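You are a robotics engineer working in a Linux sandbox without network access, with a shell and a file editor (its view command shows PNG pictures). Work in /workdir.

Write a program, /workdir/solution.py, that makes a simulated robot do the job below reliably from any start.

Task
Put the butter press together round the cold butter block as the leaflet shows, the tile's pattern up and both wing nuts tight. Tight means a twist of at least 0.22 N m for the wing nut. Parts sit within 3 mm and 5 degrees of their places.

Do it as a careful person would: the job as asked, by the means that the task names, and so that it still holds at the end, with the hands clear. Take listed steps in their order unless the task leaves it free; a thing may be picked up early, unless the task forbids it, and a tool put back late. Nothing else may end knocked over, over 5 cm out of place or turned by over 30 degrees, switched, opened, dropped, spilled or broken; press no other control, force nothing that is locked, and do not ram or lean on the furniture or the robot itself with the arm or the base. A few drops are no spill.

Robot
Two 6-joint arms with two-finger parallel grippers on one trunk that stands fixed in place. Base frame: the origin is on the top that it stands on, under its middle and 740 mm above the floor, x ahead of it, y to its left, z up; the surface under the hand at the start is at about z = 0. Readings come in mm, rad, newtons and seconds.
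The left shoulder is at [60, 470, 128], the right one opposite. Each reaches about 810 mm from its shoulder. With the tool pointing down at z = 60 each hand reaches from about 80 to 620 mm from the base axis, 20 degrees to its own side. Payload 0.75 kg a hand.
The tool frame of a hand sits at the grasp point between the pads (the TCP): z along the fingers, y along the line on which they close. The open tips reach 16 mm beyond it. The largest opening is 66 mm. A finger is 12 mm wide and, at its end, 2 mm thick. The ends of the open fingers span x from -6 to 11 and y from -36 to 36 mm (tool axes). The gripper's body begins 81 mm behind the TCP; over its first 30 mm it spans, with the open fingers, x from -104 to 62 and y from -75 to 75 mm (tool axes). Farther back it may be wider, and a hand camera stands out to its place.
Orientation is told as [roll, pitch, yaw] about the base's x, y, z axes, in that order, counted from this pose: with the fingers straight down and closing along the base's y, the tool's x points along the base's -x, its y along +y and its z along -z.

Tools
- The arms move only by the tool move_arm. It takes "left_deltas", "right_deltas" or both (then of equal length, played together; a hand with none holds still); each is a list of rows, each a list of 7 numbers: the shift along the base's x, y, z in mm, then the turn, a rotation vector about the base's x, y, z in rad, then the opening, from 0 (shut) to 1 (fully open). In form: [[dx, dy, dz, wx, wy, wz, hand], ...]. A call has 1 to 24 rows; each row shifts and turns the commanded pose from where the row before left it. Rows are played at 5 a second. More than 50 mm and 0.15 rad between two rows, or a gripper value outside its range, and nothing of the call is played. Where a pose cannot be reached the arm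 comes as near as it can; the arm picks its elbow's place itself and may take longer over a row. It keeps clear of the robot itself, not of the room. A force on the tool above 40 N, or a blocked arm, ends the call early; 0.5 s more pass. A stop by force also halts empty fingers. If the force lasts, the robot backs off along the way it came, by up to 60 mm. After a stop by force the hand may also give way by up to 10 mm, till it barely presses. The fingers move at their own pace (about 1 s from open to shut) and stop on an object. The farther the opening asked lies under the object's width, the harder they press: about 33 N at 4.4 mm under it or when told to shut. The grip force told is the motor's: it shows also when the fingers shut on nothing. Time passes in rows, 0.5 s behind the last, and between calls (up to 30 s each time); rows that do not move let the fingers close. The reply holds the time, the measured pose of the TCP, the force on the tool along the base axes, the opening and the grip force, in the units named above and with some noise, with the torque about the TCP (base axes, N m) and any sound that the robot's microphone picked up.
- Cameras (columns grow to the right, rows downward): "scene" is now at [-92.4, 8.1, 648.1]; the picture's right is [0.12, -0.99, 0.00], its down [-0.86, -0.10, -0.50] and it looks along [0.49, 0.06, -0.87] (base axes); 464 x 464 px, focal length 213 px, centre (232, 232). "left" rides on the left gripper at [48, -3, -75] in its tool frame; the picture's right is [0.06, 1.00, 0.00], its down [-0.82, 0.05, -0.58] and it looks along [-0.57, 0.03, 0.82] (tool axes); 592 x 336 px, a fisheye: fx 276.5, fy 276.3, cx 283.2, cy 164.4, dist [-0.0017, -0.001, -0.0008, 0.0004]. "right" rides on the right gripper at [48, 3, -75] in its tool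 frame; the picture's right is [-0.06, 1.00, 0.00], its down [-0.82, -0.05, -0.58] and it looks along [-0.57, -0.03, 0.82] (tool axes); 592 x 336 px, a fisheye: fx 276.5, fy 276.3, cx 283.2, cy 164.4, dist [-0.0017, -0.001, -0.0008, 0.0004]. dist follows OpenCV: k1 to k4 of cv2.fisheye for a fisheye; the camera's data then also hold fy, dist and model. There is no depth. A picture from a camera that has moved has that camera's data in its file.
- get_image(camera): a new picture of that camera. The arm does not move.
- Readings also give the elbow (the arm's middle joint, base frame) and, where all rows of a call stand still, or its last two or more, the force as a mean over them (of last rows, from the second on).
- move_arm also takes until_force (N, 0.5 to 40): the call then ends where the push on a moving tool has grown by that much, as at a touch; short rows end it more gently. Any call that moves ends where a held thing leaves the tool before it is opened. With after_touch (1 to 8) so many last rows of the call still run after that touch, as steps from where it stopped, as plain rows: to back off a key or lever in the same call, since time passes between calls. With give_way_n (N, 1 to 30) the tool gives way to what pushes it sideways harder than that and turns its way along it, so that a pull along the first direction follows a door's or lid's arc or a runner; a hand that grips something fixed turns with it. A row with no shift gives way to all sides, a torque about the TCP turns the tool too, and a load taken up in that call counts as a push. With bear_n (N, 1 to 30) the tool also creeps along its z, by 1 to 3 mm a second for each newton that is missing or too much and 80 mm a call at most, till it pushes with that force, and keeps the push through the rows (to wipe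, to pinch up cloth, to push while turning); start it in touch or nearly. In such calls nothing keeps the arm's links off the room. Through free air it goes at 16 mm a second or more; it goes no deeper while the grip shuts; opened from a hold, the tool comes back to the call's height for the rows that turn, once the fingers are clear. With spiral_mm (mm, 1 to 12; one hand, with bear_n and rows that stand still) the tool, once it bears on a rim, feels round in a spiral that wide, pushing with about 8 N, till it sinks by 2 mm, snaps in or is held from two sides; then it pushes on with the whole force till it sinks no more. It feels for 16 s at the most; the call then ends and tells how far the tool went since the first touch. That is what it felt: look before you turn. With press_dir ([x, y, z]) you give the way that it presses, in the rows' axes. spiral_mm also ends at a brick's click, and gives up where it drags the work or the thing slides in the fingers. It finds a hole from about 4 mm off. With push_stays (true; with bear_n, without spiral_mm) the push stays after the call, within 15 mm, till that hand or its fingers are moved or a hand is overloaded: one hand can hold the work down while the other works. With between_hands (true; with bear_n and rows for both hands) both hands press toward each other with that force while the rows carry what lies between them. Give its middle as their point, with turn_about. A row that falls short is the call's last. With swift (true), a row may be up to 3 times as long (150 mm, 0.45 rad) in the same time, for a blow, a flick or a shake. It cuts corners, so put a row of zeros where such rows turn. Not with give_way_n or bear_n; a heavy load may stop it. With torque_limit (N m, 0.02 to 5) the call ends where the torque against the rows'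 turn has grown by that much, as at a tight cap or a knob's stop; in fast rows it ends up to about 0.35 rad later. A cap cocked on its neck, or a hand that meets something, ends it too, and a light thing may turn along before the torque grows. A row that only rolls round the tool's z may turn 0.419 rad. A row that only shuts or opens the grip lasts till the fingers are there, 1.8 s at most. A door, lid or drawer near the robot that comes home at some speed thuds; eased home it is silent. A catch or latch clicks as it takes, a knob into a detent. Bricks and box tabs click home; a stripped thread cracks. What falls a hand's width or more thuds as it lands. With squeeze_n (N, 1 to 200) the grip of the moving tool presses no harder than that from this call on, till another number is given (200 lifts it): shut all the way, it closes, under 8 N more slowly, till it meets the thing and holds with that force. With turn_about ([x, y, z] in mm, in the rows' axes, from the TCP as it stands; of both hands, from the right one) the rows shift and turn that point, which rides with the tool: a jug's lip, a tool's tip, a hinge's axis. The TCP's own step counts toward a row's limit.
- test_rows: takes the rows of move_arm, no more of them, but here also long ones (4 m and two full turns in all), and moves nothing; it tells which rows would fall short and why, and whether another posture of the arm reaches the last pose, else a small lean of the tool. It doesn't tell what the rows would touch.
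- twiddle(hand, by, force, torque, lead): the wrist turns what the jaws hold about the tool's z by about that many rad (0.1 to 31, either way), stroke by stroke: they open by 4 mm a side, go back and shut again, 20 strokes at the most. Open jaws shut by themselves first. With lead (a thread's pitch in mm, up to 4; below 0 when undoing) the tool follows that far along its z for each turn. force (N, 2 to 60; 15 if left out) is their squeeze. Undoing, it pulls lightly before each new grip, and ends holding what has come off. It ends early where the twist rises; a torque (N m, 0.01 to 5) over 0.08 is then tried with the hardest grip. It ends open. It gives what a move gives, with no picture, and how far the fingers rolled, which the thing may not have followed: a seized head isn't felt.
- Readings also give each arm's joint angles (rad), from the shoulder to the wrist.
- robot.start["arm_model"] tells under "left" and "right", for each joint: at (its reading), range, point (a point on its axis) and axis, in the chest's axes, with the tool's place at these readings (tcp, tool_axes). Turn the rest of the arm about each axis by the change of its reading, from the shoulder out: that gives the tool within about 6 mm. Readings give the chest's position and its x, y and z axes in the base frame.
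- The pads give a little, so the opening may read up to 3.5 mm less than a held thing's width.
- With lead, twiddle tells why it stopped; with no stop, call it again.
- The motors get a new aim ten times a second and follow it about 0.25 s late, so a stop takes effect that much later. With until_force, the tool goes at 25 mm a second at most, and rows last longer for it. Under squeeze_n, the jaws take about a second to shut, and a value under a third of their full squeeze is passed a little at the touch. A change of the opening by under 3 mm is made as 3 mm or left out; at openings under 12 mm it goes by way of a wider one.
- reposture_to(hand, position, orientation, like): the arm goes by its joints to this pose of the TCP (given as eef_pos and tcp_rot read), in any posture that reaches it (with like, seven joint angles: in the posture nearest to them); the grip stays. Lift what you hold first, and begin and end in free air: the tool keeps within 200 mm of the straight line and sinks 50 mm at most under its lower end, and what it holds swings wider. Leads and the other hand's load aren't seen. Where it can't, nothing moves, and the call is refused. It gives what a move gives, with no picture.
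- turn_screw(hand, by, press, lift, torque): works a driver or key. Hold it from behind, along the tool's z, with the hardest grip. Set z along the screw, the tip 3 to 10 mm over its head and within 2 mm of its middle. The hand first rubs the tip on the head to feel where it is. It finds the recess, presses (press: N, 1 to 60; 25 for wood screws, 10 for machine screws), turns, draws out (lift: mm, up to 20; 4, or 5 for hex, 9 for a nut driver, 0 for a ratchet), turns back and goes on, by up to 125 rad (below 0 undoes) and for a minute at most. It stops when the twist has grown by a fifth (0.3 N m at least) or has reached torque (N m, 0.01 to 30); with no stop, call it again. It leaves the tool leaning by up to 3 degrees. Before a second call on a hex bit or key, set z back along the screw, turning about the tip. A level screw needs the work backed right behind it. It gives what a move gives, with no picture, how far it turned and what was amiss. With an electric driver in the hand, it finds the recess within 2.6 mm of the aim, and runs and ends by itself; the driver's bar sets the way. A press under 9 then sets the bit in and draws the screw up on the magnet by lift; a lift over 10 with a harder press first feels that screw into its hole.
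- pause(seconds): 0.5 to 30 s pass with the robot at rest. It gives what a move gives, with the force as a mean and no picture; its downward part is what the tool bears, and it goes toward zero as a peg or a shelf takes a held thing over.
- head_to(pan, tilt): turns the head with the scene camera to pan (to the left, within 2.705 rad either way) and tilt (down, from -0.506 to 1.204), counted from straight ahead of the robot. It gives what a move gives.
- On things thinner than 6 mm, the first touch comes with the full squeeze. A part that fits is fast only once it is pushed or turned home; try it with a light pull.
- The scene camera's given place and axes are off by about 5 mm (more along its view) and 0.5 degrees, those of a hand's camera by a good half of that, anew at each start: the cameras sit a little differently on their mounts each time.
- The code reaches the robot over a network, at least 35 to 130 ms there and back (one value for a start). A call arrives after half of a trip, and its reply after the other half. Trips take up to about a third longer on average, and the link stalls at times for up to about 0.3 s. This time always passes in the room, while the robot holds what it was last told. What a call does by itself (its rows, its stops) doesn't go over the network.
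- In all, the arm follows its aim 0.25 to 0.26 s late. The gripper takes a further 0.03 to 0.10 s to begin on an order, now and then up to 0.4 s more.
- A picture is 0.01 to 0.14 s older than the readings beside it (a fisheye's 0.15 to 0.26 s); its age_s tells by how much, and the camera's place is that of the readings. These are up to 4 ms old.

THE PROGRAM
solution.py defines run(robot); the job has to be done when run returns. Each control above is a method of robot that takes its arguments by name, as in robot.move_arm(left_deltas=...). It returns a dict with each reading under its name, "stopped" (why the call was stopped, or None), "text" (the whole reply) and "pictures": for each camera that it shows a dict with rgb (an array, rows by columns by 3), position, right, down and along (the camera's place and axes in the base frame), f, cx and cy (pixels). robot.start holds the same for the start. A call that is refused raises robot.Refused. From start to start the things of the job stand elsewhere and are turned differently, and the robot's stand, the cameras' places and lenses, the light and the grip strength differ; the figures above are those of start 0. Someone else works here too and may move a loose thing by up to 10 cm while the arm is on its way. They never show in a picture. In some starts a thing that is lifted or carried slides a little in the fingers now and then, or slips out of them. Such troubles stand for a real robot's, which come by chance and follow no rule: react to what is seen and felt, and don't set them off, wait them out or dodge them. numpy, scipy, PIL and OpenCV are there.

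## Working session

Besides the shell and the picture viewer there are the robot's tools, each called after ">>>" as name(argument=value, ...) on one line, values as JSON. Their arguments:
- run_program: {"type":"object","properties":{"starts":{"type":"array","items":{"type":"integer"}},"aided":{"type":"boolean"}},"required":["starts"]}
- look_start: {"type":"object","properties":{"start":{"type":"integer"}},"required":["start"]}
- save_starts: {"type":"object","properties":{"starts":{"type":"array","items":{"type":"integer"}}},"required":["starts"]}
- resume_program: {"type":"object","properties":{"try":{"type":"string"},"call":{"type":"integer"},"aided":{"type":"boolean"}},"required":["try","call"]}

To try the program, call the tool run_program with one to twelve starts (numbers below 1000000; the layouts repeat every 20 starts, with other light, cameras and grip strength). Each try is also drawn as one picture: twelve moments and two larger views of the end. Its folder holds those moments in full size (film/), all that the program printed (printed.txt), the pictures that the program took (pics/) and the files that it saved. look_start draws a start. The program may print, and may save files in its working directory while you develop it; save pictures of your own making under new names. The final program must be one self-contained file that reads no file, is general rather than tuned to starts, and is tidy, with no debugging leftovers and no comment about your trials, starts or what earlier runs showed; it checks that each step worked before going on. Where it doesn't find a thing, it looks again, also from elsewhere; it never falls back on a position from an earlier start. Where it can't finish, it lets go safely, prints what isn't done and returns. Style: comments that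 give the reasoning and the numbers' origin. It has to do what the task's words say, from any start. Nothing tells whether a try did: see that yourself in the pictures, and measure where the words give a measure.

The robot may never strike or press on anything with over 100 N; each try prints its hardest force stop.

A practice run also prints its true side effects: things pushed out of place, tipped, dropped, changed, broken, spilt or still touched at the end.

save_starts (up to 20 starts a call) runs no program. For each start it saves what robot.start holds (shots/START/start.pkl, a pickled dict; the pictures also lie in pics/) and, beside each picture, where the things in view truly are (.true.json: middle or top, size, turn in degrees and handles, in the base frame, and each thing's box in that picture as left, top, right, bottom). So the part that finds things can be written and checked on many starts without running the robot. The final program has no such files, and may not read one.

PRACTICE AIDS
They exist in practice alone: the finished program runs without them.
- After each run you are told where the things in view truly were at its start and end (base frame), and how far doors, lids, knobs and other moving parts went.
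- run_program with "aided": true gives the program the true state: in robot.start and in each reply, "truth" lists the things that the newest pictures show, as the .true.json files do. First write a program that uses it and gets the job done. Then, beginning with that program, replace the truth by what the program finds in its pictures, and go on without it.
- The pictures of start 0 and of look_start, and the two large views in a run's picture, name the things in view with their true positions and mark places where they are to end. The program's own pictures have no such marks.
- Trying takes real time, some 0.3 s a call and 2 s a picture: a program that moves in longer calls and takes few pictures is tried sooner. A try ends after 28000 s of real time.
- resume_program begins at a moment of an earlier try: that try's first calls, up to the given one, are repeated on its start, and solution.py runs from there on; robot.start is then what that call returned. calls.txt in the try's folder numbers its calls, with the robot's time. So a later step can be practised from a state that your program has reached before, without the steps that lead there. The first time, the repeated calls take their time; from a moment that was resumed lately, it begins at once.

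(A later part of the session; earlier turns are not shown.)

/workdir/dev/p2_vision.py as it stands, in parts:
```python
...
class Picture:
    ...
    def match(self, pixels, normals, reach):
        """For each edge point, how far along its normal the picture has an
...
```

```bash
cd /workdir/dev; cat p2_vision.py; cat bench2.py; cat mv.py; cat t80.py
```

```text
from p1_arm import *  # DEV

# ---------------------------------------------------------------------------
# Shapes, and fitting their edges to a picture
# ---------------------------------------------------------------------------


class Shape:
    """A solid of plates (a convex outline in x and z, counterclockwise, and its
    two faces' y) and upright cylinders (x, y, radius, z0, z1), less cuts and
    bores of the same kinds, with points strewn along its edges."""

    def __init__(self, plates=(), rounds=(), cuts=(), bores=(), lines=(), spacing=3.0):
        self.rounds = np.reshape([*rounds, *bores], (-1, 5)).astype(float)
        self.signs = np.repeat([1, -1, 1, -1], [len(plates), len(cuts), len(rounds), len(bores)])
        self.flanks, self.spacing = rounds, spacing
        faces, seams = [], []
        for outline, *sides in (*plates, *cuts):
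            near, far = (np.insert(np.array(outline, float), 1, y, axis=1) for y in sides)
            along = np.roll(near, -1, axis=0) - near
            out = np.cross((0, 1, 0), along) / np.linalg.norm(along, axis=1, keepdims=True)
            planes = np.r_[np.c_[out, np.sum(out * near, 1)], [(0, -1, 0, -sides[0]), (0, 1, 0, sides[1])]]
            faces.append(np.resize(planes, (8, 4)))
            for i in range(len(near)):
                seams += [(near[i], near[i] + along[i], out[i], planes[-2, :3]),
                          (far[i], far[i] + along[i], out[i], planes[-1, :3]), (near[i], far[i], out[i], out[i - 1])]
        self.faces = np.reshape(faces, (-1, 8, 4))
        points, ways = [], []
        for a, b, first, second in seams:
            on, way = self.strew(a, b)
            keep = self.is_edge(on, first, second)
            points.append(on[keep]), ways.append(way[keep])
        for x, y, radius, *levels in self.rounds:
            angle = np.linspace(0, 2 * np.pi, max(16, int(2 * np.pi * radius / spacing)), False)
            out = np.c_[np.cos(angle), np.sin(angle), 0 * angle]
            for z in levels:
                on = radius * out + (x, y, z)
                keep = self.is_edge(on, out, np.eye(3)[2])
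                points.append(on[keep]), ways.append(np.cross(out, (0, 0, 1))[keep])
        for ends in lines:
            on, way = self.strew(*np.array(ends, float))
            points.append(on), ways.append(way)
        self.points, self.ways = np.vstack(points), np.vstack(ways)
        self.middle, self.half = (self.points.min(0) + self.points.max(0)) / 2, np.ptp(self.points, axis=0) / 2

    def strew(self, a, b):
        length = np.linalg.norm(b - a)
        count = max(2, int(length / self.spacing))
        share = (np.arange(count)[:, None] + 0.5) / count
        return a + share * (b - a), np.tile((b - a) / length, (count, 1))

    def across_faces(self, vectors):
        return np.tensordot(vectors, self.faces[..., :3], (1, 2))

    def holds(self, points):
        p = points[:, None]
        in_plate = np.all(self.across_faces(points) < self.faces[..., 3], axis=2)
        x, y, radius, low, high = self.rounds.T
        in_round = (np.hypot(p[..., 0] - x, p[..., 1] - y) < radius) & (p[..., 2] > low) & (p[..., 2] < high)
        return np.c_[in_plate, in_round] @ self.signs > 0

    def is_edge(self, points, a, b):
        """Of the four quarters round a true edge, one or three are solid."""
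        return sum(self.holds(points + 0.1 * (i * a + j * b)) * 1 for i in (-1, 1) for j in (-1, 1)) % 2 == 1

    def hides(self, points, eye):
        """Whether the line of sight to each point runs through the solid."""
        p, ray = points[:, None], (eye - points + 1e-6)[:, None]
        outward = self.across_faces(ray[:, 0])
        cross = (self.faces[..., 3] - self.across_faces(points)) / outward
        enter, leave = np.where(outward < 0, cross, 0).max(2), np.where(outward > 0, cross, 1).min(2)
        off, flat = p[..., :2] - self.rounds[:, :2], ray[..., :2]
        square = np.sum(flat * flat, 2)
        middle = -np.sum(off * flat, 2) / square
        half = np.sqrt(np.maximum(middle ** 2 - (np.sum(off * off, 2) - self.rounds[:, 2] ** 2) / square, 0))
        a, b = (self.rounds[:, 3] - p[..., 2]) / ray[..., 2], (self.rounds[:, 4] - p[..., 2]) / ray[..., 2]
        enter = np.c_[enter, np.maximum(middle - half, np.minimum(a, b))]
        leave = np.c_[leave, np.minimum(middle + half, np.maximum(a, b))]
        inside = np.maximum(np.minimum(leave, 1) - np.maximum(enter, 0), 0) @ self.signs
        return inside * np.linalg.norm(ray[:, 0], axis=1) > 0.3

    def edges(self, eye):
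        """The edge points that an eye sees, and the way the edge runs at each."""
        points, ways = [self.points], [self.ways]
        for x, y, radius, low, high in self.flanks:
            toward = np.arctan2(eye[1] - y, eye[0] - x)
            aside = np.arccos(min(1, radius / (np.hypot(eye[0] - x, eye[1] - y) + 1e-6)))
            for angle in (toward - aside, toward + aside):
                foot = np.array([x + radius * np.cos(angle), y + radius * np.sin(angle), 0])
                on, way = self.strew(foot + (0, 0, low), foot + (0, 0, high))
                points.append(on), ways.append(way)
        points, ways = np.vstack(points), np.vstack(ways)
        seen = ~self.hides(points, eye)
        return points[seen], ways[seen]


def sample(image, pixels, how=cv2.INTER_LINEAR):
    """The image's values at an array of pixel places (a by b by 2)."""
    return cv2.remap(image, pixels.astype(np.float32), None, how)


# A fit's pose; the share of the edges in view that agree with it; the share
# of the edges that are in view; and what it tells, as an information matrix.
Fit = namedtuple("Fit", "place score share told")
# A tint is a range of red less green and one of green less blue, both as
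# shares of the sum of the three.
ANY_TINT = (-1.0, 1.0), (-1.0, 1.0)


class Picture:
    """A hand camera's picture, and where the camera was."""

    def __init__(self, data, camera=np.eye(4)):
        self.data, self.camera, self.rgb = data, camera, data["rgb"]
        self.focal, self.centre = np.float32([[data["f"], data["fy"]], [data["cx"], data["cy"]]])
        self.dist = np.float32(data["dist"])
        # The lens leaves the corners black, beyond about 1.06 rad from the axis.
        self.free = np.zeros(self.rgb.shape[:2], np.uint8)
        cv2.circle(self.free, tuple(map(int, self.centre)), int(1.06 * data["f"]), 1, -1)
        self.free[:3] = self.free[-3:] = self.free[:, :3] = self.free[:, -3:] = 0
        # Shapes, with their poses, that may stand in front of what is looked for.
        self.others = []

    def project(self, points):
        return self.lens(apply(inv(self.camera), points))

    def lens(self, points):
        """Pixels of points in the camera's axes, by OpenCV's fisheye model."""
        radius = np.hypot(points[..., 0], points[..., 1]) + 1e-9
        angle = np.arctan2(radius, points[..., 2])
        k, square = self.dist, np.minimum(angle * angle, 1.7)
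        bent = angle * (1 + square * (k[0] + square * (k[1] + square * (k[2] + square * k[3]))))
        return points[..., :2] * (bent / radius)[..., None] * self.focal + self.centre

    def cover(self, points, margin=3):
        """The free part of the picture, less the outline round these points."""
        hull = cv2.convexHull(np.rint(self.project(points)).astype(np.int32))
        free = cv2.fillConvexPoly(self.free.copy(), hull, 0)
        return cv2.polylines(free, [hull], True, 0, 2 * margin)

    def outline(self, shape, place):
        """A shape's edge points in free view, their pixels and normals, and
        their share of all that face the camera."""
        points, ways = shape.edges((inv(place) @ self.camera)[:3, 3])
        pixels = self.project(apply(place, points))
        along = self.project(apply(place, points + 0.1 * ways)) - pixels
        along /= np.linalg.norm(along, axis=1, keepdims=True) + 1e-12
        seen = sample(self.free, pixels[None], cv2.INTER_NEAREST)[0] > 0
        for other, where in self.others:
            seen[seen] = ~other.hides(apply(inv(where) @ place, points[seen]), (inv(where) @ self.camera)[:3, 3])
        return points[seen], pixels[seen], along[seen] @ [[0, 1], [-1, 0]], seen.mean()

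    def near(self, tint):
        """1 within 3 px of a tint, else 0."""
        red, green, blue = cv2.GaussianBlur(np.float32(self.rgb), (0, 0), 1).transpose(2, 0, 1)
        chroma = np.dstack([red - green, green - blue]) / (red + green + blue + 30)[..., None]
        return cv2.dilate(cv2.inRange(chroma, *zip(*tint)), np.ones((7, 7))) / np.float32(255)

    def yellowed(self):
        """A copy in greys that tell how yellow each pixel is. Butter has 20 to
        60 levels less blue than red and green; a halo in glare has up to 8."""
        red, green, blue = cv2.GaussianBlur(np.float32(self.rgb), (0, 0), 0.7).transpose(2, 0, 1)
        yellow = cv2.morphologyEx((red + green) / 2 - blue - 1.8 * np.abs(red - green), cv2.MORPH_OPEN, np.ones((3, 3)))
        picture = copy(self)
        picture.rgb = np.dstack([20 + 200 * np.clip((yellow - 1) / 50, 0, 1) ** 0.7] * 3)
        return picture

    @lru_cache(maxsize=12)
    def slopes(self, blur=0):
        """The slopes of the three colours to the right and downward. They
        count against the brightness round them, so that shade hides no edge."""
        if blur:
            return [cv2.GaussianBlur(image, (0, 0), blur) for image in self.slopes()]
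        rgb = np.float32(self.rgb)
        smooth = cv2.GaussianBlur(rgb, (0, 0), 0.7)
        gain = 20 / (cv2.GaussianBlur(rgb @ np.full(3, 1 / 3, np.float32), (0, 0), 6)[..., None] + 40)
        return [cv2.Sobel(smooth, -1, 1, 0) * gain, cv2.Sobel(smooth, -1, 0, 1) * gain]

    def match(self, pixels, normals, reach):
        """For each edge point, how far along its normal the picture has an
        edge (a near and strong one is preferred), how clear that is, and on
        which side it is brighter."""
        steps = np.arange(-2 * reach - 1, 2 * reach + 1.1, 0.5)
        across = pixels[:, None] + steps[:, None] * normals[:, None]
        along = normals[:, None] @ [[0, 1], [-1, 0]]
        slope_across = sum(sample(image, across + offset * along, cv2.INTER_CUBIC) * normals[:, axis, None, None]
                           for offset in (-1, 0, 1) for axis, image in enumerate(self.slopes()))
        strength = np.linalg.norm(slope_across, axis=2) / 3
        before, here, after = strength[:, :-2], strength[:, 1:-1], strength[:, 2:]
        merit = ((here > before) & (here >= after)) * here / (here + 10) * np.exp(-0.5 * (steps[1:-1] / reach) ** 2)
        best = np.arange(len(pixels)), merit.argmax(1)
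        before, here, after, found = before[best], here[best], after[best], merit[best] > 0
        offset = steps[best[1] + 1] + found * 0.25 * (before - after) / np.minimum(before - 2 * here + after, -1e-6)
        bright_side = slope_across[best[0], best[1] + 1].sum(1) / (27 ** 0.5 * here + 1e-6)
        return offset, found * here ** 2 / (here ** 2 + 25), bright_side


def fit(pictures, shape, guess, doubt, start=None, farthest=2.5):
    """The pose near a guess at which a shape's edges lie on the pictures'.
    `doubt` is the guess's spread: three turns and three shifts, along the
    shape's axes and about its middle."""
    # A seventh unknown is how far bright faces spill over their edges, in px.
    place, prior = guess if start is None else start, np.diag(1 / np.square([*doubt, 0.25]))
    middle = shift(*shape.middle)
    for reach in (*np.geomspace(farthest, 1, int(2 * farthest) + 1), 1):
        rows, shares = [], []
        for picture in pictures:
            points, pixels, normals, share = picture.outline(shape, place)
            shares.append(share)
            if len(points) >= 12:
                offset, clear, bright_side = picture.match(pixels, normals, reach)
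                moved = picture.project(apply(place, points[:, None] + 0.01 * np.eye(3)))
                pull = np.einsum("nij,nj->ni", moved - pixels[:, None], normals) / 0.01
                # Neighbouring points err alike, so all count as 60 of 0.4 px.
                worth = np.full(len(points), min(1, 60 / len(points)) / 0.4 ** 2)
                rows.append(np.c_[offset, clear, worth, np.cross(points - shape.middle, pull), pull, -bright_side])
        if not rows:
            return Fit(guess, 0.0, 0.0, np.zeros((6, 6)))
        (offset, clear, worth), jacobian = np.vstack(rows)[:, :3].T, np.vstack(rows)[:, 3:]
        step, away = np.zeros(7), np.r_[six(inv(guess @ middle) @ place @ middle), 0]
        for _ in range(3):
            weight = worth * clear / (1 + (2 * (offset - jacobian @ step) / reach) ** 2)
            told = jacobian.T @ (weight[:, None] * jacobian)
            step = np.linalg.solve(told + prior, jacobian.T @ (weight * offset) - prior @ away)
        place = place @ middle @ nudge(step[:6]) @ inv(middle)
    return Fit(place, float(np.mean(clear * np.exp(-(offset - jacobian @ step) ** 2))), max(shares), told[:6, :6])


def lattice(pictures, shape, guess, doubt, size=20000, tries=4):
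    """Tries a lattice of poses out to twice the doubt. Returns the best few
    that differ, as (merit, pose), and the lattice's pitch in px."""
    views = []
    for picture in pictures:
        points, pixels, normals, _ = picture.outline(shape, guess)
        if len(points) >= 12:
            every = slice(None, None, len(points) * len(pictures) // 120 + 1)
            views.append((picture, points[every] - shape.middle, pixels[every], normals[every]))
    if not views:
        return [(0.0, guess)], 1.5
    middle = guess @ shift(*shape.middle)
    # How the points move across their edges with each of the six freedoms;
    # the lattice runs along the mixes of these that move them most.
    nudged = [middle @ nudge(step) for step in 0.01 * np.diag(doubt)]
    moves = np.hstack([[np.sum((picture.project(apply(place, points)) - pixels) * normals, 1) for place in nudged]
                       for picture, points, pixels, normals in views]).T / 0.01
    _, sizes, mixes = np.linalg.svd(moves / np.sqrt(len(moves)), full_matrices=False)
    pitch = 1.5
    while np.prod(2 * np.rint(2 * sizes / pitch) + 1) > size:
        pitch *= 1.05
    grid = np.meshgrid(*[np.arange(-n, n + 1) * 2 / (n + 0.5) for n in np.rint(2 * sizes / pitch)])
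    mixed = np.stack(grid, -1).reshape(-1, 6)
    steps = mixed @ mixes * doubt
    spun = Rotation.from_rotvec(steps[:, :3]).as_matrix()
    merit = np.zeros(len(steps))
    for (picture, points, _, normals), first in product(views, range(0, len(steps), 1000)):
        some, seen = slice(first, first + 1000), inv(picture.camera) @ middle
        where = picture.lens(np.float32(points) @ np.float32(seen[:3, :3] @ spun[some]).transpose(0, 2, 1)
                             + np.float32(apply(seen, steps[some, None, 3:])))
        across = sum(sample(image, where) * np.float32(normals[:, axis, None])
                     for axis, image in enumerate(picture.slopes(round(2 * pitch) / 4)))
        strength = np.sqrt(np.einsum("ijk,ijk->ij", across, across))
        free = sample(picture.free, where, cv2.INTER_NEAREST)
        merit[some] += np.where(free, strength / (strength + 12 / pitch), 0.2).sum(1) / len(moves)
    found = []
    for _ in range(min(tries, len(merit))):
        best = merit.argmax()
        found.append((merit[best], middle @ nudge(steps[best]) @ shift(*-shape.middle)))
        merit[np.linalg.norm((mixed - mixed[best]) * sizes, axis=1) < 2.5] = 0
    return found, pitch


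def search(pictures, shape, guess, doubt, tries=4, size=20000):
    """As fit, for a guess too rough for it."""
    starts, pitch = lattice(pictures, shape, guess, doubt, size, tries)
    return best_of(fit(pictures, shape, guess, doubt, start, pitch + 1) for _, start in starts)


def best_of(fits):
    return max(fits, key=lambda found: found.score)


def orient(pictures, shape, middle, turns, doubt, tries=5):
    """As search, for a thing that may lie in any of several ways."""
    starts = [(*found[0], pitch) for found, pitch in (
        lattice(pictures, shape, shift(*middle) @ way @ shift(*-shape.middle), doubt, 1500, 1) for way in turns)]
    starts.sort(key=lambda start: -start[0])
    return best_of(search(pictures, shape, place, np.multiply(doubt, [1, 1, 1, 0.5, 0.5, 0.5]), 2, 3000)
                   for _, place, _ in starts[:tries])


def edge_maps(pictures, grid, tint):
    """How clear an edge of each of eight directions, beside a tint, is at each
    point of a grid in the room. In the mean over the pictures, only edges that
    really lie at the grid's height stay sharp."""
    total, count = np.zeros((8, *grid.shape[:2]), np.float32), np.zeros(grid.shape[:2], np.float32)
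    for picture in pictures:
        pixels = picture.project(grid).astype(np.float32)
        to_eye = picture.camera[:3, 3] - grid
        steep = to_eye[..., 2] > 0.65 * np.linalg.norm(to_eye[..., :2], axis=2)
        free = steep & (sample(picture.free, pixels, cv2.INTER_NEAREST) > 0)
        # The picture's slopes, turned from its own axes to the grid's.
        slopes = [sample(image, pixels)[free] for image in picture.slopes()]
        ways = [np.gradient(pixels, axis=axis)[free] for axis in (0, 1)]
        scale = np.sqrt(np.sum(np.square(ways), (0, 2)) / 2)[:, None] + 1e-6
        gx, gy = ((slopes[0] * way[:, :1] + slopes[1] * way[:, 1:]) / scale for way in ways)
        xx, xy, yy = np.sum([gx * gx, gx * gy, gy * gy], 2) * sample(picture.near(tint), pixels)[free]
        for i, angle in enumerate(np.arange(8) * np.pi / 8):
            along = np.maximum((xx - yy) * np.cos(2 * angle) + 2 * xy * np.sin(2 * angle), 0) / (xx + yy + 60)
            total[i][free] += along * along
        count += free
    return (total + 0.02) / (count + 0.3)


def scan(pictures, shape, attitude, ground, count, turns=2, tint=ANY_TINT):
    """The likeliest poses of a shape on a grid of ground points, by the
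    outline that it has from above. Returns (merit, pose) pairs."""
    cell = ground[1, 0, 0] - ground[0, 0, 0]
    attitude = shift(*-apply(attitude, shape.middle)[:2], -apply(attitude, shape.points)[:, 2].min()) @ attitude
    points, ways = shape.edges(apply(inv(attitude), (0, 0, 5000)))
    points, ways = apply(attitude, points), ways @ attitude[:3, :3].T
    level = np.percentile(points[:, 2], 75)
    keep = np.flatnonzero((np.abs(points[:, 2] - level) < 6) & (np.abs(ways[:, 2]) < 0.5))
    keep = keep[::len(keep) // 70 + 1]
    reach = int(np.linalg.norm(points[keep, :2], axis=1).max() / cell) + 2
    maps = [np.pad(cv2.GaussianBlur(cv2.dilate(image, np.ones((2, 2))), (0, 0), 0.6), reach)
            for image in edge_maps(pictures, ground + (0, 0, level), tint)]
    rows, columns = ground.shape[:2]
    yaws = np.linspace(0, 2 * np.pi / turns, int(4 * reach / turns) + 1, False)
    best, best_yaw = np.zeros((2, rows, columns), np.float32)
    for yaw in yaws:
        cells = np.rint(apply(turn(z=yaw), points[keep])[:, :2] / cell).astype(int) + reach
        bins = np.rint((np.arctan2(ways[keep, 1], ways[keep, 0]) + yaw) * 8 / np.pi + 4).astype(int) % 8
        merit = sum(maps[i][x:x + rows, y:y + columns] for i, (x, y) in zip(bins, cells)) / len(keep)
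        best_yaw[merit > best], best = yaw, np.maximum(merit, best)
    found = []
    for _ in range(count):
        row, column = np.unravel_index(best.argmax(), best.shape)
        found.append((best[row, column], shift(*ground[row, column]) @ turn(z=best_yaw[row, column]) @ attitude))
        cv2.circle(best, (int(column), int(row)), int(20 / cell), 0, -1)
    return found
import sys,os; sys.path.insert(0,'/workdir/dev')
from aid import *
import p6_job
def main(robot):
    job=begin(robot)
    if os.getcwd().endswith('start182'):
        # the second nut is taken for placed, though it lies on the mat
        real=job.fit_part;state=[0]
        def fit_part(kind,seat):
            if kind.shape is NUT and seat is kind.seats[1] and not state[0]:
                state[0]=1;job.loose[:]=[p for p in job.loose if p.kind is not kind];job.placed.append(Part(kind,seat));return
            real(kind,seat)
        job.fit_part=fit_part
    try: job.assemble();end='done'
    except Mishap as m: end=f'GAVE UP {m} {job.left_to_do()}'
    job.withdraw();report(job);print(end)
def run(robot): harness.go(robot,main)
"""python3 dev/mv.py run glob cols scale [x0 y0 x1 y1]: tiles saved debug pictures"""
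from dv import *
fs=sorted(f for g in sys.argv[2].split(',') for f in glob.glob(f'/workdir/runs/{sys.argv[1]}/{g}.jpg'));s=float(sys.argv[4]);c=[int(a) for a in sys.argv[5:]]
ims=[cv2.imread(f)[...,::-1] for f in fs];ims=[cv2.resize(i,(1184,672),interpolation=cv2.INTER_CUBIC) for i in ims]
if c: ims=[i[c[1]:c[3],c[0]:c[2]] for i in ims]
tile([cv2.resize(i,None,fx=s,fy=s,interpolation=cv2.INTER_AREA if s<1 else cv2.INTER_CUBIC) for i in ims],int(sys.argv[3]),[os.path.basename(f)[:-4] for f in fs])
"""replays the bar's step and prints the check"""
from aid import *
import io,contextlib
def at(run,cp):
    n=dict(l.split() for l in open(f'/workdir/runs/{run}/cp.txt'))[cp]
    r=harness.Replay(run);r.n=int(n);T.robot=r;job=harness.restore(run,cp,r,KINDS);DEV.draw=DEV.save=staticmethod(lambda *a:None);return job
if __name__=='__main__':
  for run in sys.argv[1:]:
    job=at(run,'10');f=io.StringIO()
    with contextlib.redirect_stdout(f):
        try: job.centre_butter();job.fit_part(KINDS[5],KINDS[5].seats[0])
        except BaseException as e: print('sits END',repr(e)[:60])
    L=f.getvalue().splitlines();i=max(k for k,l in enumerate(L) if 'held' in l)
    print(run,*[l[:75] for l in L[i+1:]],sep=' |')
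```

```bash
cd /workdir; grep -n "== peg" runs/053_start196/out.txt; awk '/== peg/{c++} c>=4' runs/053_start196/out.txt | head -70 | cut -c1-220; python3 dev/mv.py 053_start196 'm_0467,m_0471,m_0546,m_0548,m_0565,m_0567' 2 0.5; cat dev/aid.py dev/harness.py
```

```text
132:== peg [-28. -48.] call 328 t 642.1
144:== peg [ 28. -48.] call 372 t 733.4
156:== peg [-28.  48.] call 404 t 800.1
168:== peg [28. 48.] call 438 t 868.9
199:== peg [28. 48.] call 543 t 1066.5
== peg [28. 48.] call 438 t 868.9
 seen 0.75 [-0.  1. -4.] slope 0.01 T[2,-5,-0|z39 y79 t0]
 grips 0.0 inf 0 False
 near 0.78 [0.33 0.06 0.13]
 shut 12.6 [-6.   1.8 -5.2 -0.2  1.  -0.5] [ 0.7 -0.6  4.7]
 held 0.78 0.46 [   4.6 -102.    -0.     3.4    0.2    1.7]
 hover 0 [-132.5   16.4    5.4    0.5   -3.3   23. ]
 press [-133.    17.1    4.9    0.2   -3.5   17.9] [ 0.5 -1.1  1.9]
   16.9(0.1,-2.1) 15.2(1.4,0.4) 9.6(3.3,-0.0) h5.1/2 h4.6/4
 -> [ 4.1 -7.4  5.2  2.6 -0.2  4.7]
 held 0.89 0.48 [  -5.9 -298.9    0.1   17.4   -0.5    4.5]
 held 0.81 0.76 [  3.6 -73.   -0.    8.7   1.1  -0.5]
 hover -1.2 [-144.4   27.9    1.6    0.4   -5.5   38.2]
 press [-124.2    3.3   -5.7    3.8   -2.8   38. ] [0.3 3.9 1.3]
   37.5(3.4,4.9) 37.7(4.7,6.7) 37.5(4.1,10.2) 37.9(2.1,4.6) 38.0(2.7,-2.5) 37.8(2.9,-8.2) 38.0(2.4,-9.7) 37.8(2.5,-4.0)
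 -> [ 11.4 -15.1 -10.    3.6  -3.6  37.4]
 held 0.54 0.67 [  7.3 -15.8  -0.    3.2   0.3   6.6]
 hover 1.5 [-151.8   47.     6.9    2.    -8.4   45.2]
 press [-124.6   11.1   -2.     6.2   -4.9   43.8] [-1.   4.   2.1]
   43.3(7.2,0.7) 43.6(6.6,2.7) 43.1(6.9,5.3) 43.8(4.6,0.2) 44.5(4.2,-5.5) 44.4(5.1,-10.3) 43.7(5.0,-12.0) 43.8(4.7,-6.4)
 -> [ 9.7 -5.9  1.8  6.3 -5.8 43.2]
 held 0.49 0.46 [ 1.  -3.3  0.   0.2 -0.   0.4]
 hover 0 [-160.    46.    19.1    0.4  -10.5   46.6]
 press [-131.2   10.     8.3    5.3   -6.    44.5] [-1.   4.9  2.7]
   44.7(4.4,0.5) 44.6(5.2,2.6) 44.6(4.6,7.2) 45.3(2.3,2.2) 45.4(2.8,-4.6) 44.8(3.8,-10.0) 44.3(3.4,-12.1) 45.0(2.4,-5.6)
 -> [ 3.2 -3.6  5.3  3.6 -5.3 44.5]
 held 0.68 0.76 [13.4  5.4 -0.  -0.4  0.7  0.6]
  ! 528 stopped in row 5 (left hand): the force on the tool passed its limit at 46 N (the readings 23.39
Trouble: stopped in row 5 (left hand): the force on the tool passed its limit at 46 N (the readings are from after the stop); the commanded pose is now the measured one.
 in hand 0.63 [66.3 29.  -0.1 -0.   1.7 -8.2]
 lay 2.78 [295. 215.   8.] slope 0.07 lean -0.44
== peg [28. 48.] call 543 t 1066.5
 seen 0.58 [ -1.   3. -23.] slope 1.57 T[14,-18,1|z15 y45 t90]
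 grips inf 7.87 13.8 False
 near 0.69 [ 1.02  0.61 -0.35]
 shut 12.6 [ 1.4 -6.4 -8.4 -0.8  1.3 -1.7] [-1.6 -0.4  3. ]
 in hand 0.61 [ 2.3  5.1 -0.   0.8 -0.6 -0.3]
 lay 2.26 [295. 215.   8.] slope 0.01 lean -0.96
 seen 0.61 [ -1.   3. -13.] slope 0.01 T[2,-5,-13|z39 y-75 t180]
 grips 0.0 inf 0 False
 near 0.78 [ 0.36  0.18 -1.57]
 shut 12.6 [-0.8  4.5 -2.6  0.   0.3 -0.7] [-0.5 -0.8  5.2]
 held 0.61 0.5 [ 1.7 -8.  -0.   0.6  0.2 -2.4]
 hover 0 [-131.     9.6    3.7    0.8   -3.3   22.4]
 press [-129.5    9.3    3.     0.8   -3.1   17.4] [-0.5 -1.4  2.6]
   8.4(3.3,-0.5) h1.4/-1
 -> [  8.6 -10.8   8.    3.9  -0.4   1.4]
 held 0.0 0.0 [-0. -0.  0.  0. -0.  0.]
 sits 0.79 0.9 [1.9 2.2 0.  3.4 0.  2.6] T[1,-4,-16|z61 y47 t180]
 butter 0.88 1.0 [  0.1   1.7 -26.    0.7  -2.4  42.4] T[ 0.7 -2.9]
  drawn [ 0.15  2.43 -0.  ] [0.5 1.  0.4] [0.1 2.7 0.2] 6 [-0.3  0.5  3.6]
 butter 0.95 1.0 [  0.1  -0.6 -26.4  -1.9   2.   42.2] T[-2.4  1.5]
  drawn [ 1.57 -2.4  -0.  ] [ 0.9 -1.1  0.1] [ 1.5 -2.1 -0.1] 6 [0.1 0.1 5.6]
 butter 0.95 1.0 [ -0.   -0.4 -25.7   0.1   1.   42.3] T[-0.2  1. ]
== plunger bar [0. 0.] call 626 t 1229.4
 seen 0.77 [ 1. -0.  1.] slope 0.01 T[-6,-4,2|z23 y-105 t0]
 grips 0.29 inf 0 False
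 near 0.9 [ 0.87 -0.16 -0.57]
 shut 31.4 [ 1.3 -2.1  1.9 -0.1  0.1 -0.3] [-0.4  0.7  1.9]
 held 0.7 0.88 [10.4  3.9 -2.3  0.8  0.2  0.3]
 hover 0 [ 60.3 -12.4   0.3   0.7   0.3  49.7]
 press [ 62.4 -10.5  -0.2   0.4   1.   43.9] [1.8 4.7 2.1]
   30.5(-0.2,2.5) d31.7 10.2(0.8,0.2) d3.5 h1.6/3
 -> [-8.5 -3.6 -5.5  0.1 -0.1  1.7]
 held 0.85 0.61 [ 3.5 42.4 -3.8 -2.2  0.   1.3]
 sits 0.86 0.72 [ 28.    6.5 -11.6  -0.8  -0.3   1.3] T[2,-0,1|z91 y167 t0]
== collar [-100.    0.] call 662 t 1295.6
 seen 0.83 [ 2. -0. -3.] slope 0.03 T[-2,-6,0|z14 y78 t0]
 grips 0.0 inf 0 False
 near 0.84 [ 0.13 -0.22 -0.18]
from p6_job import *
import harness,sys,os
NAMES={'pattern tile':'pattern tile','butter':'cold butter block','long board':'long side board','end board':'short end board','peg':'red peg','plunger bar':'plunger bar','collar':'spacer collar','wing nut':'wing nut'}
class T: robot=None;seen={};job=None
def draw(job,picture,shape,place):
    picture.drawn=getattr(picture,'drawn',[])+[picture.outline(shape,place)[1]]
    im=cv2.resize(picture.rgb.astype(np.uint8),None,fx=2,fy=2,interpolation=cv2.INTER_CUBIC)
    for k,u in enumerate(picture.drawn):
        for a in u: cv2.circle(im,tuple(((a+.5)*2-.5).round().astype(int)),1,[(0,0,255),(255,0,255),(0,255,255)][k%3],-1)
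    cv2.imwrite(f'm_{picture.n:04d}.jpg',im[::-1,::-1,::-1],[cv2.IMWRITE_JPEG_QUALITY,80])
def truth(part):
    """the nearest true thing of that kind, as last told"""
    tr=T.robot.truths
    if part is None: return [(t['centre'],t['yaw']) for t in tr if 'base' in t['name']][:1] or ''
    ts=[t for t in tr if t['name']==NAMES[part.kind.name]]
    if not ts: return ''
    t=min(ts,key=lambda t:np.linalg.norm(t['centre']-part.middle));d=part.middle-t['centre']
    return f"T[{d[0]:.0f},{d[1]:.0f},{d[2]:.0f}|z{t['centre'][2]:.0f} y{t['yaw']:.0f} t{t.get('tilt',0):.0f}]"
_snap=Hand.snap
def snap(self):
    p=_snap(self);p.n=self.robot.n;return p
Hand.snap=snap
DEV.draw=staticmethod(draw);DEV.truth=staticmethod(truth);DEV.save=staticmethod(lambda name,job:harness.save(name,job.robot,job,KINDS))
def begin(robot):
    T.robot=robot;T.job=Job(robot);return T.job
def resume(run,name,robot):
    T.robot=robot;job=T.job=harness.restore(run,name,robot,KINDS);job.right.readings.update(robot.start);return job
def report(job):
    """true poses of the placed parts, counted from the true base"""
    tr=T.robot.truths;b=[t for t in tr if 'base' in t['name']]
    if not b: return
    B=shift(*b[0]['centre'][:2])@turn(z=np.radians(b[0]['yaw']))
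    print('TRUE',*[f"{t['name'].split()[-1][:4]}({c[0]:.0f},{c[1]:.0f},{c[2]:.0f},t{t.get('tilt',0):.0f})" for t in tr if t['name'] in NAMES.values() for c in [apply(inv(B),t['centre'])] if abs(c[0])<125 and abs(c[1])<68])
def butter():
    tr=T.robot.truths;b=[t for t in tr if 'press base' in t['name']];u=[t for t in tr if 'block' in t['name']]
    if not b or not u: return ''
    y=np.radians((b[0]['yaw']+90)%180-90);return 'T'+str(apply(inv(shift(*b[0]['centre'][:2])@turn(z=y)),u[0]['centre'])[:2].round(1))
DEV.butter=staticmethod(butter)
"""records every call, so that a try can be replayed and examined offline"""
import pickle, sys, io, contextlib, traceback, time, cv2, numpy as np
def pack(o):
    if not isinstance(o,dict) or not o.get('pictures'): return o
    o=dict(o);o['pictures']={c:dict(p,rgb=cv2.imencode('.png',p['rgb'],[cv2.IMWRITE_PNG_COMPRESSION,1])[1]) for c,p in o['pictures'].items()};return o
def unpack(o):
    if not isinstance(o,dict) or not o.get('pictures'): return o
    o=dict(o);o['pictures']={c:dict(p,rgb=cv2.imdecode(p['rgb'],1)) for c,p in o['pictures'].items()};return o
def note(s,o):
    new=o.get('truth') or []
    if new and o.get('pictures'): s.truths=new+[t for t in s.truths if not any(n['name']==t['name'] and (np.linalg.norm(np.subtract(n['centre'],t['centre']))<25 or 'base' in t['name']) for n in new)][:40]
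class Rec:
    def __init__(s,robot):
        s._r=robot;s.spent={};s.start=robot.start;s.Refused=robot.Refused;s._f=open('log.pkl','wb');s.n=0;s.last=robot.start;s.truths=[];note(s,robot.start);s._w(('start',{},pack(robot.start)))
    def _w(s,x): pickle.dump(x,s._f);s._f.flush()
    def __getattr__(s,name):
        def call(**kw):
            s.n+=1
            t=time.time()
            try: o=getattr(s._r,name)(**kw);s.spent[name]=s.spent.get(name,0)+time.time()-t
            except s.Refused as e: s._w((name,kw,('refused',str(e))));raise
            s._w((name,kw,pack(o)));s.last=o;note(s,o);return o
        return call
def load(run):
    out=[]
    with open(run if run.endswith('.pkl') else f'/workdir/runs/{run}/log.pkl','rb') as f:
        while True:
            try: out.append(pickle.load(f))
            except (EOFError,pickle.UnpicklingError): return out
class End(BaseException): pass
class Replay:
    class Refused(Exception): pass
    def __init__(s,run,upto=10**9): s.log=load(run);s.start=unpack(s.log[0][2]);s.n=0;s.upto=upto;s.last=s.start;s.truths=[];note(s,s.start)
    def __getattr__(s,name):
        def call(**kw):
            s.n+=1
            if s.n>=len(s.log) or s.n>s.upto or s.log[s.n][0]!=name: raise End(f'{s.n} {name}')
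            o=s.log[s.n][2]
            if isinstance(o,tuple): raise s.Refused(o[1])
            s.last=o;note(s,o);return unpack(o)
        return call
def go(robot,fn):
    r=Rec(robot);t=time.time()
    with open('out.txt','w',buffering=1) as f, contextlib.redirect_stdout(f):
        try: fn(r)
        except Exception: traceback.print_exc(file=f)
    lines=open('out.txt').read().splitlines()
    print(f'{time.time()-t:.0f}s real, cpu {time.process_time():.0f}, mem {__import__("resource").getrusage(0).ru_maxrss//1024}',sum('Trouble' in l for l in lines),'troubles |',(lines[-1] if lines else '')[:200])

def save(name,robot,obj,kinds):
    class P(pickle.Pickler):
        def persistent_id(s,o):
            if isinstance(o,(Rec,Replay)): return 'robot'
            for i,k in enumerate(kinds):
                if o is k: return str(i)
    with open(f'cp_{name}.pkl','wb') as f: P(f).dump(obj)
    with open('cp.txt','a') as f: print(name,robot.n,file=f)
def restore(run,name,robot,kinds):
    class U(pickle.Unpickler):
        def persistent_load(s,i): return robot if i=='robot' else kinds[int(i)]
    return U(open(f'/workdir/runs/{run}/cp_{name}.pkl','rb')).load()
```

View /workdir/v/a.png

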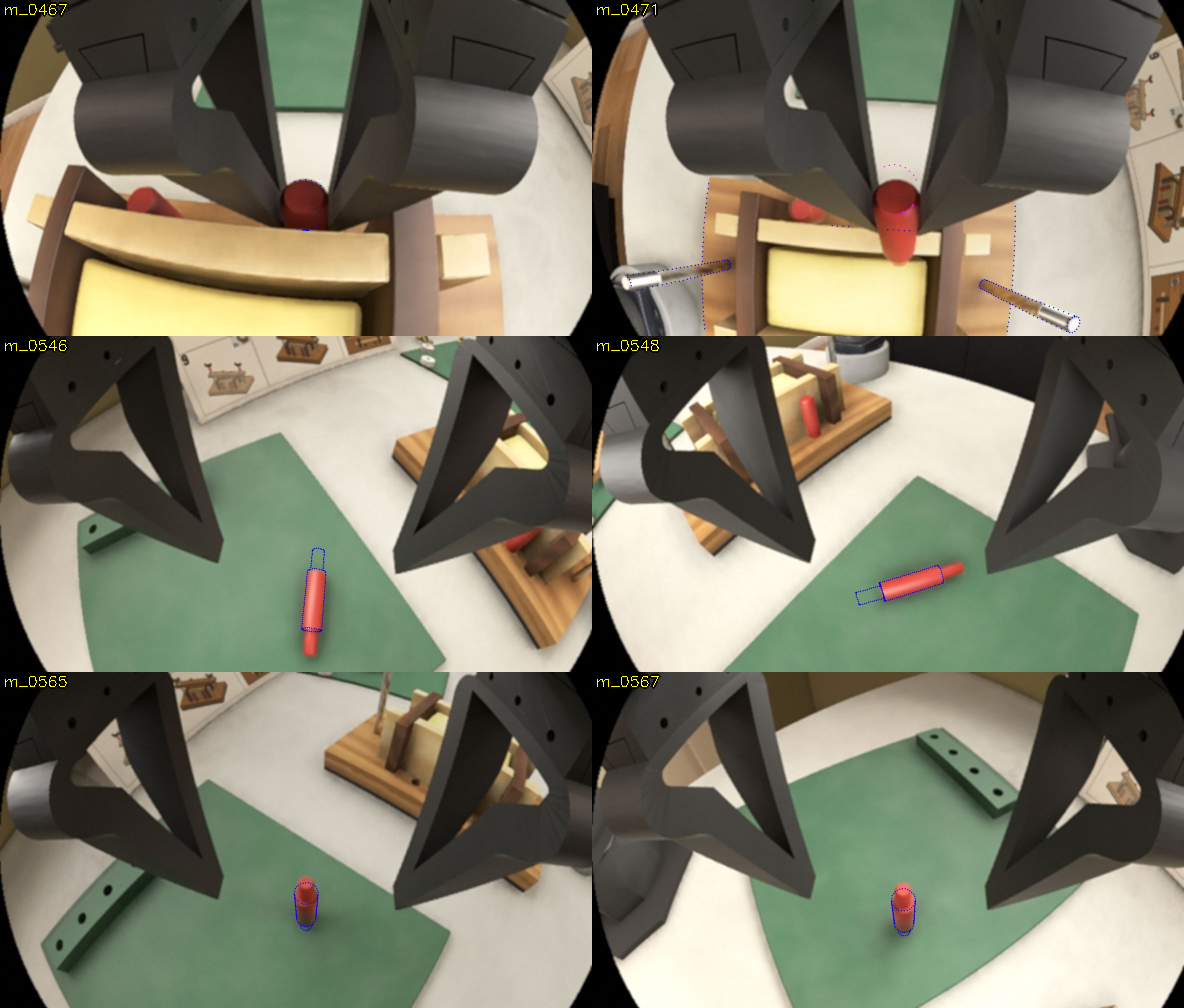

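```bash
cd /workdir; cat > dev/t82.py <<'E'
import glob,re,numpy as np,collections
st=collections.defaultdict(list)
for f in sorted(glob.glob('/workdir/runs/0[345]*/out.txt')):
    if int(f.split('/')[-2][:3])<39: continue
    kind=None;prev=''
    for i,l in enumerate(open(f)):
        if l.startswith('=='): kind=l[3:].split('[')[0].strip()
        m=re.match(r' held ([\d.]+) ([\d.]+) \[(.*)\]',l)
        if m:
            v=np.array(m[3].split(),float);low=prev.startswith(' ->')
            st[kind,low].append((f.split('/')[-2],i+1,float(m[1]),float(m[2]),*v))
        prev=l
for k,v in sorted(st.items()):
    a=np.array([x[2:] for x in v]);print(k,len(v),'score',np.percentile(a[:,0],[5,50]).round(2),'share',np.percentile(a[:,1],[5,50]).round(2),'pitch',np.percentile(a[:,3],[1,10,50,90,99]).round(),'x',np.percentile(a[:,5],[1,50,99]).round(1),'z',np.percentile(a[:,7],[1,50,99]).round(1))
for k in [('peg',True),('peg',False)]:
    print(k)
    for x in st[k]:
        if abs(x[5])>150: print('  ',x)
E
python3 dev/t82.py
```

```text
('butter', False) 108 score [0.66 0.77] share [0.62 0.7 ] pitch [-24. -16.  -4.  16.  40.] x [-3.   0.2  4.6] z [-4.2  0.5  2.7]
('butter', True) 102 score [0.65 0.72] share [0.62 0.69] pitch [-27. -20.  -5.  17.  29.] x [-2.6  0.3  2.3] z [-1.3  0.4  2.8]
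('collar', False) 137 score [0.53 0.64] share [0.64 0.66] pitch [-273.  -42.  -14.   51.   84.] x [-0.6  0.4  1.4] z [-3.  -0.6  1.8]
('collar', True) 165 score [0.56 0.69] share [0.48 0.6 ] pitch [-284.  -59.    7.   95.  159.] x [-1.3 -0.1  1.4] z [-3.5  0.   3.4]
('end board', False) 154 score [0.57 0.74] share [0.76 0.86] pitch [-68. -19.  -5.   6. 138.] x [-8.2 -1.9  5.7] z [-6.   1.4  4. ]
('end board', True) 162 score [0.6  0.77] share [0.34 0.43] pitch [-60. -45.  -5.  53. 115.] x [-5.   0.6  3.8] z [-3.3  0.   3. ]
('long board', False) 148 score [0.66 0.78] share [0.93 0.94] pitch [-38.  -9.   0.   6.  12.] x [-2.3  0.7  2.4] z [-4.6  0.9  2.3]
('long board', True) 166 score [0.69 0.77] share [0.46 0.68] pitch [-45.  -9.   3.  21.  33.] x [-1.8 -0.4  3. ] z [-3.1  0.4  2.4]
('pattern tile', False) 79 score [0.74 0.86] share [0.76 0.78] pitch [-15.  -7.  -2.  12.  23.] x [-0.8  0.   0.7] z [-6.3  0.1  0.7]
('pattern tile', True) 78 score [0.72 0.84] share [0.76 0.78] pitch [-82. -26.   8.  20.  47.] x [-1.1  0.2  1.1] z [-0.1  0.1  1.2]
('peg', False) 279 score [0.74 0.81] share [0.41 0.46] pitch [-133.  -92.  -58.  -33.   -2.] x [-0.5  1.8  5.4] z [-4.4  1.1  3.1]
('peg', True) 294 score [0. 0.] share [0. 0.] pitch [-128.  -19.    0.   17.  167.] x [-5.2  0.   5.3] z [-4.3  0.   5.5]
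('plunger bar', False) 73 score [0.66 0.73] share [0.81 0.86] pitch [-25. -14.  10.  26.  43.] x [-4.2  0.   4.9] z [-3.6  0.8  3. ]
('plunger bar', True) 72 score [0.74 0.84] share [0.55 0.59] pitch [-85. -52.   0.  37.  64.] x [-4.2 -0.7  3.3] z [-0.7  0.7  2.2]
('wing nut', False) 146 score [0.38 0.63] share [0.77 0.82] pitch [-127.  -85.    4.   90.  232.] x [-3.2  0.1  2.2] z [-5.   0.4  3.6]
('wing nut', True) 157 score [0.36 0.66] share [0.75 0.8 ] pitch [-159.  -84.   16.   97.  173.] x [-2.8  0.4  5. ] z [-3.9 -0.7  3.9]
('peg', True)
   ('039_start63', 147, 0.77, 0.88, np.float64(-41.4), np.float64(-170.8), np.float64(-2.1), np.float64(7.3), np.float64(-1.9), np.float64(-4.4))
   ('039_start63', 183, 0.8, 0.12, np.float64(-1.4), np.float64(178.8), np.float64(-0.0), np.float64(-6.5), np.float64(0.1), np.float64(-4.5))
   ('039_start71', 168, 0.79, 0.12, np.float64(-2.6), np.float64(166.6), np.float64(-0.1), np.float64(-4.9), np.float64(0.2), np.float64(-3.7))
   ('043_start105', 211, 0.74, 0.11, np.float64(-2.8), np.float64(155.3), np.float64(0.0), np.float64(-5.2), np.float64(0.1), np.float64(-3.8))
   ('043_start109', 242, 0.76, 0.11, np.float64(-1.9), np.float64(155.9), np.float64(0.0), np.float64(-5.0), np.float64(0.1), np.float64(-4.0))
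   ('043_start109', 254, 0.76, 0.13, np.float64(-3.9), np.float64(193.9), np.float64(-0.0), np.float64(-5.5), np.float64(0.2), np.float64(-5.0))
   ('045_start146', 181, 0.79, 0.12, np.float64(-1.2), np.float64(174.1), np.float64(-0.0), np.float64(-5.6), np.float64(0.0), np.float64(-4.3))
   ('053_start196', 178, 0.89, 0.48, np.float64(-5.9), np.float64(-298.9), np.float64(0.1), np.float64(17.4), np.float64(-0.5), np.float64(4.5))
('peg', False)
   ('039_start63', 142, 0.77, 0.57, np.float64(11.6), np.float64(-177.5), np.float64(0.1), np.float64(6.1), np.float64(0.4), np.float64(-5.2))
   ('039_start63', 190, 0.75, 0.55, np.float64(6.9), np.float64(-156.8), np.float64(0.1), np.float64(5.3), np.float64(-0.0), np.float64(-1.9))
```

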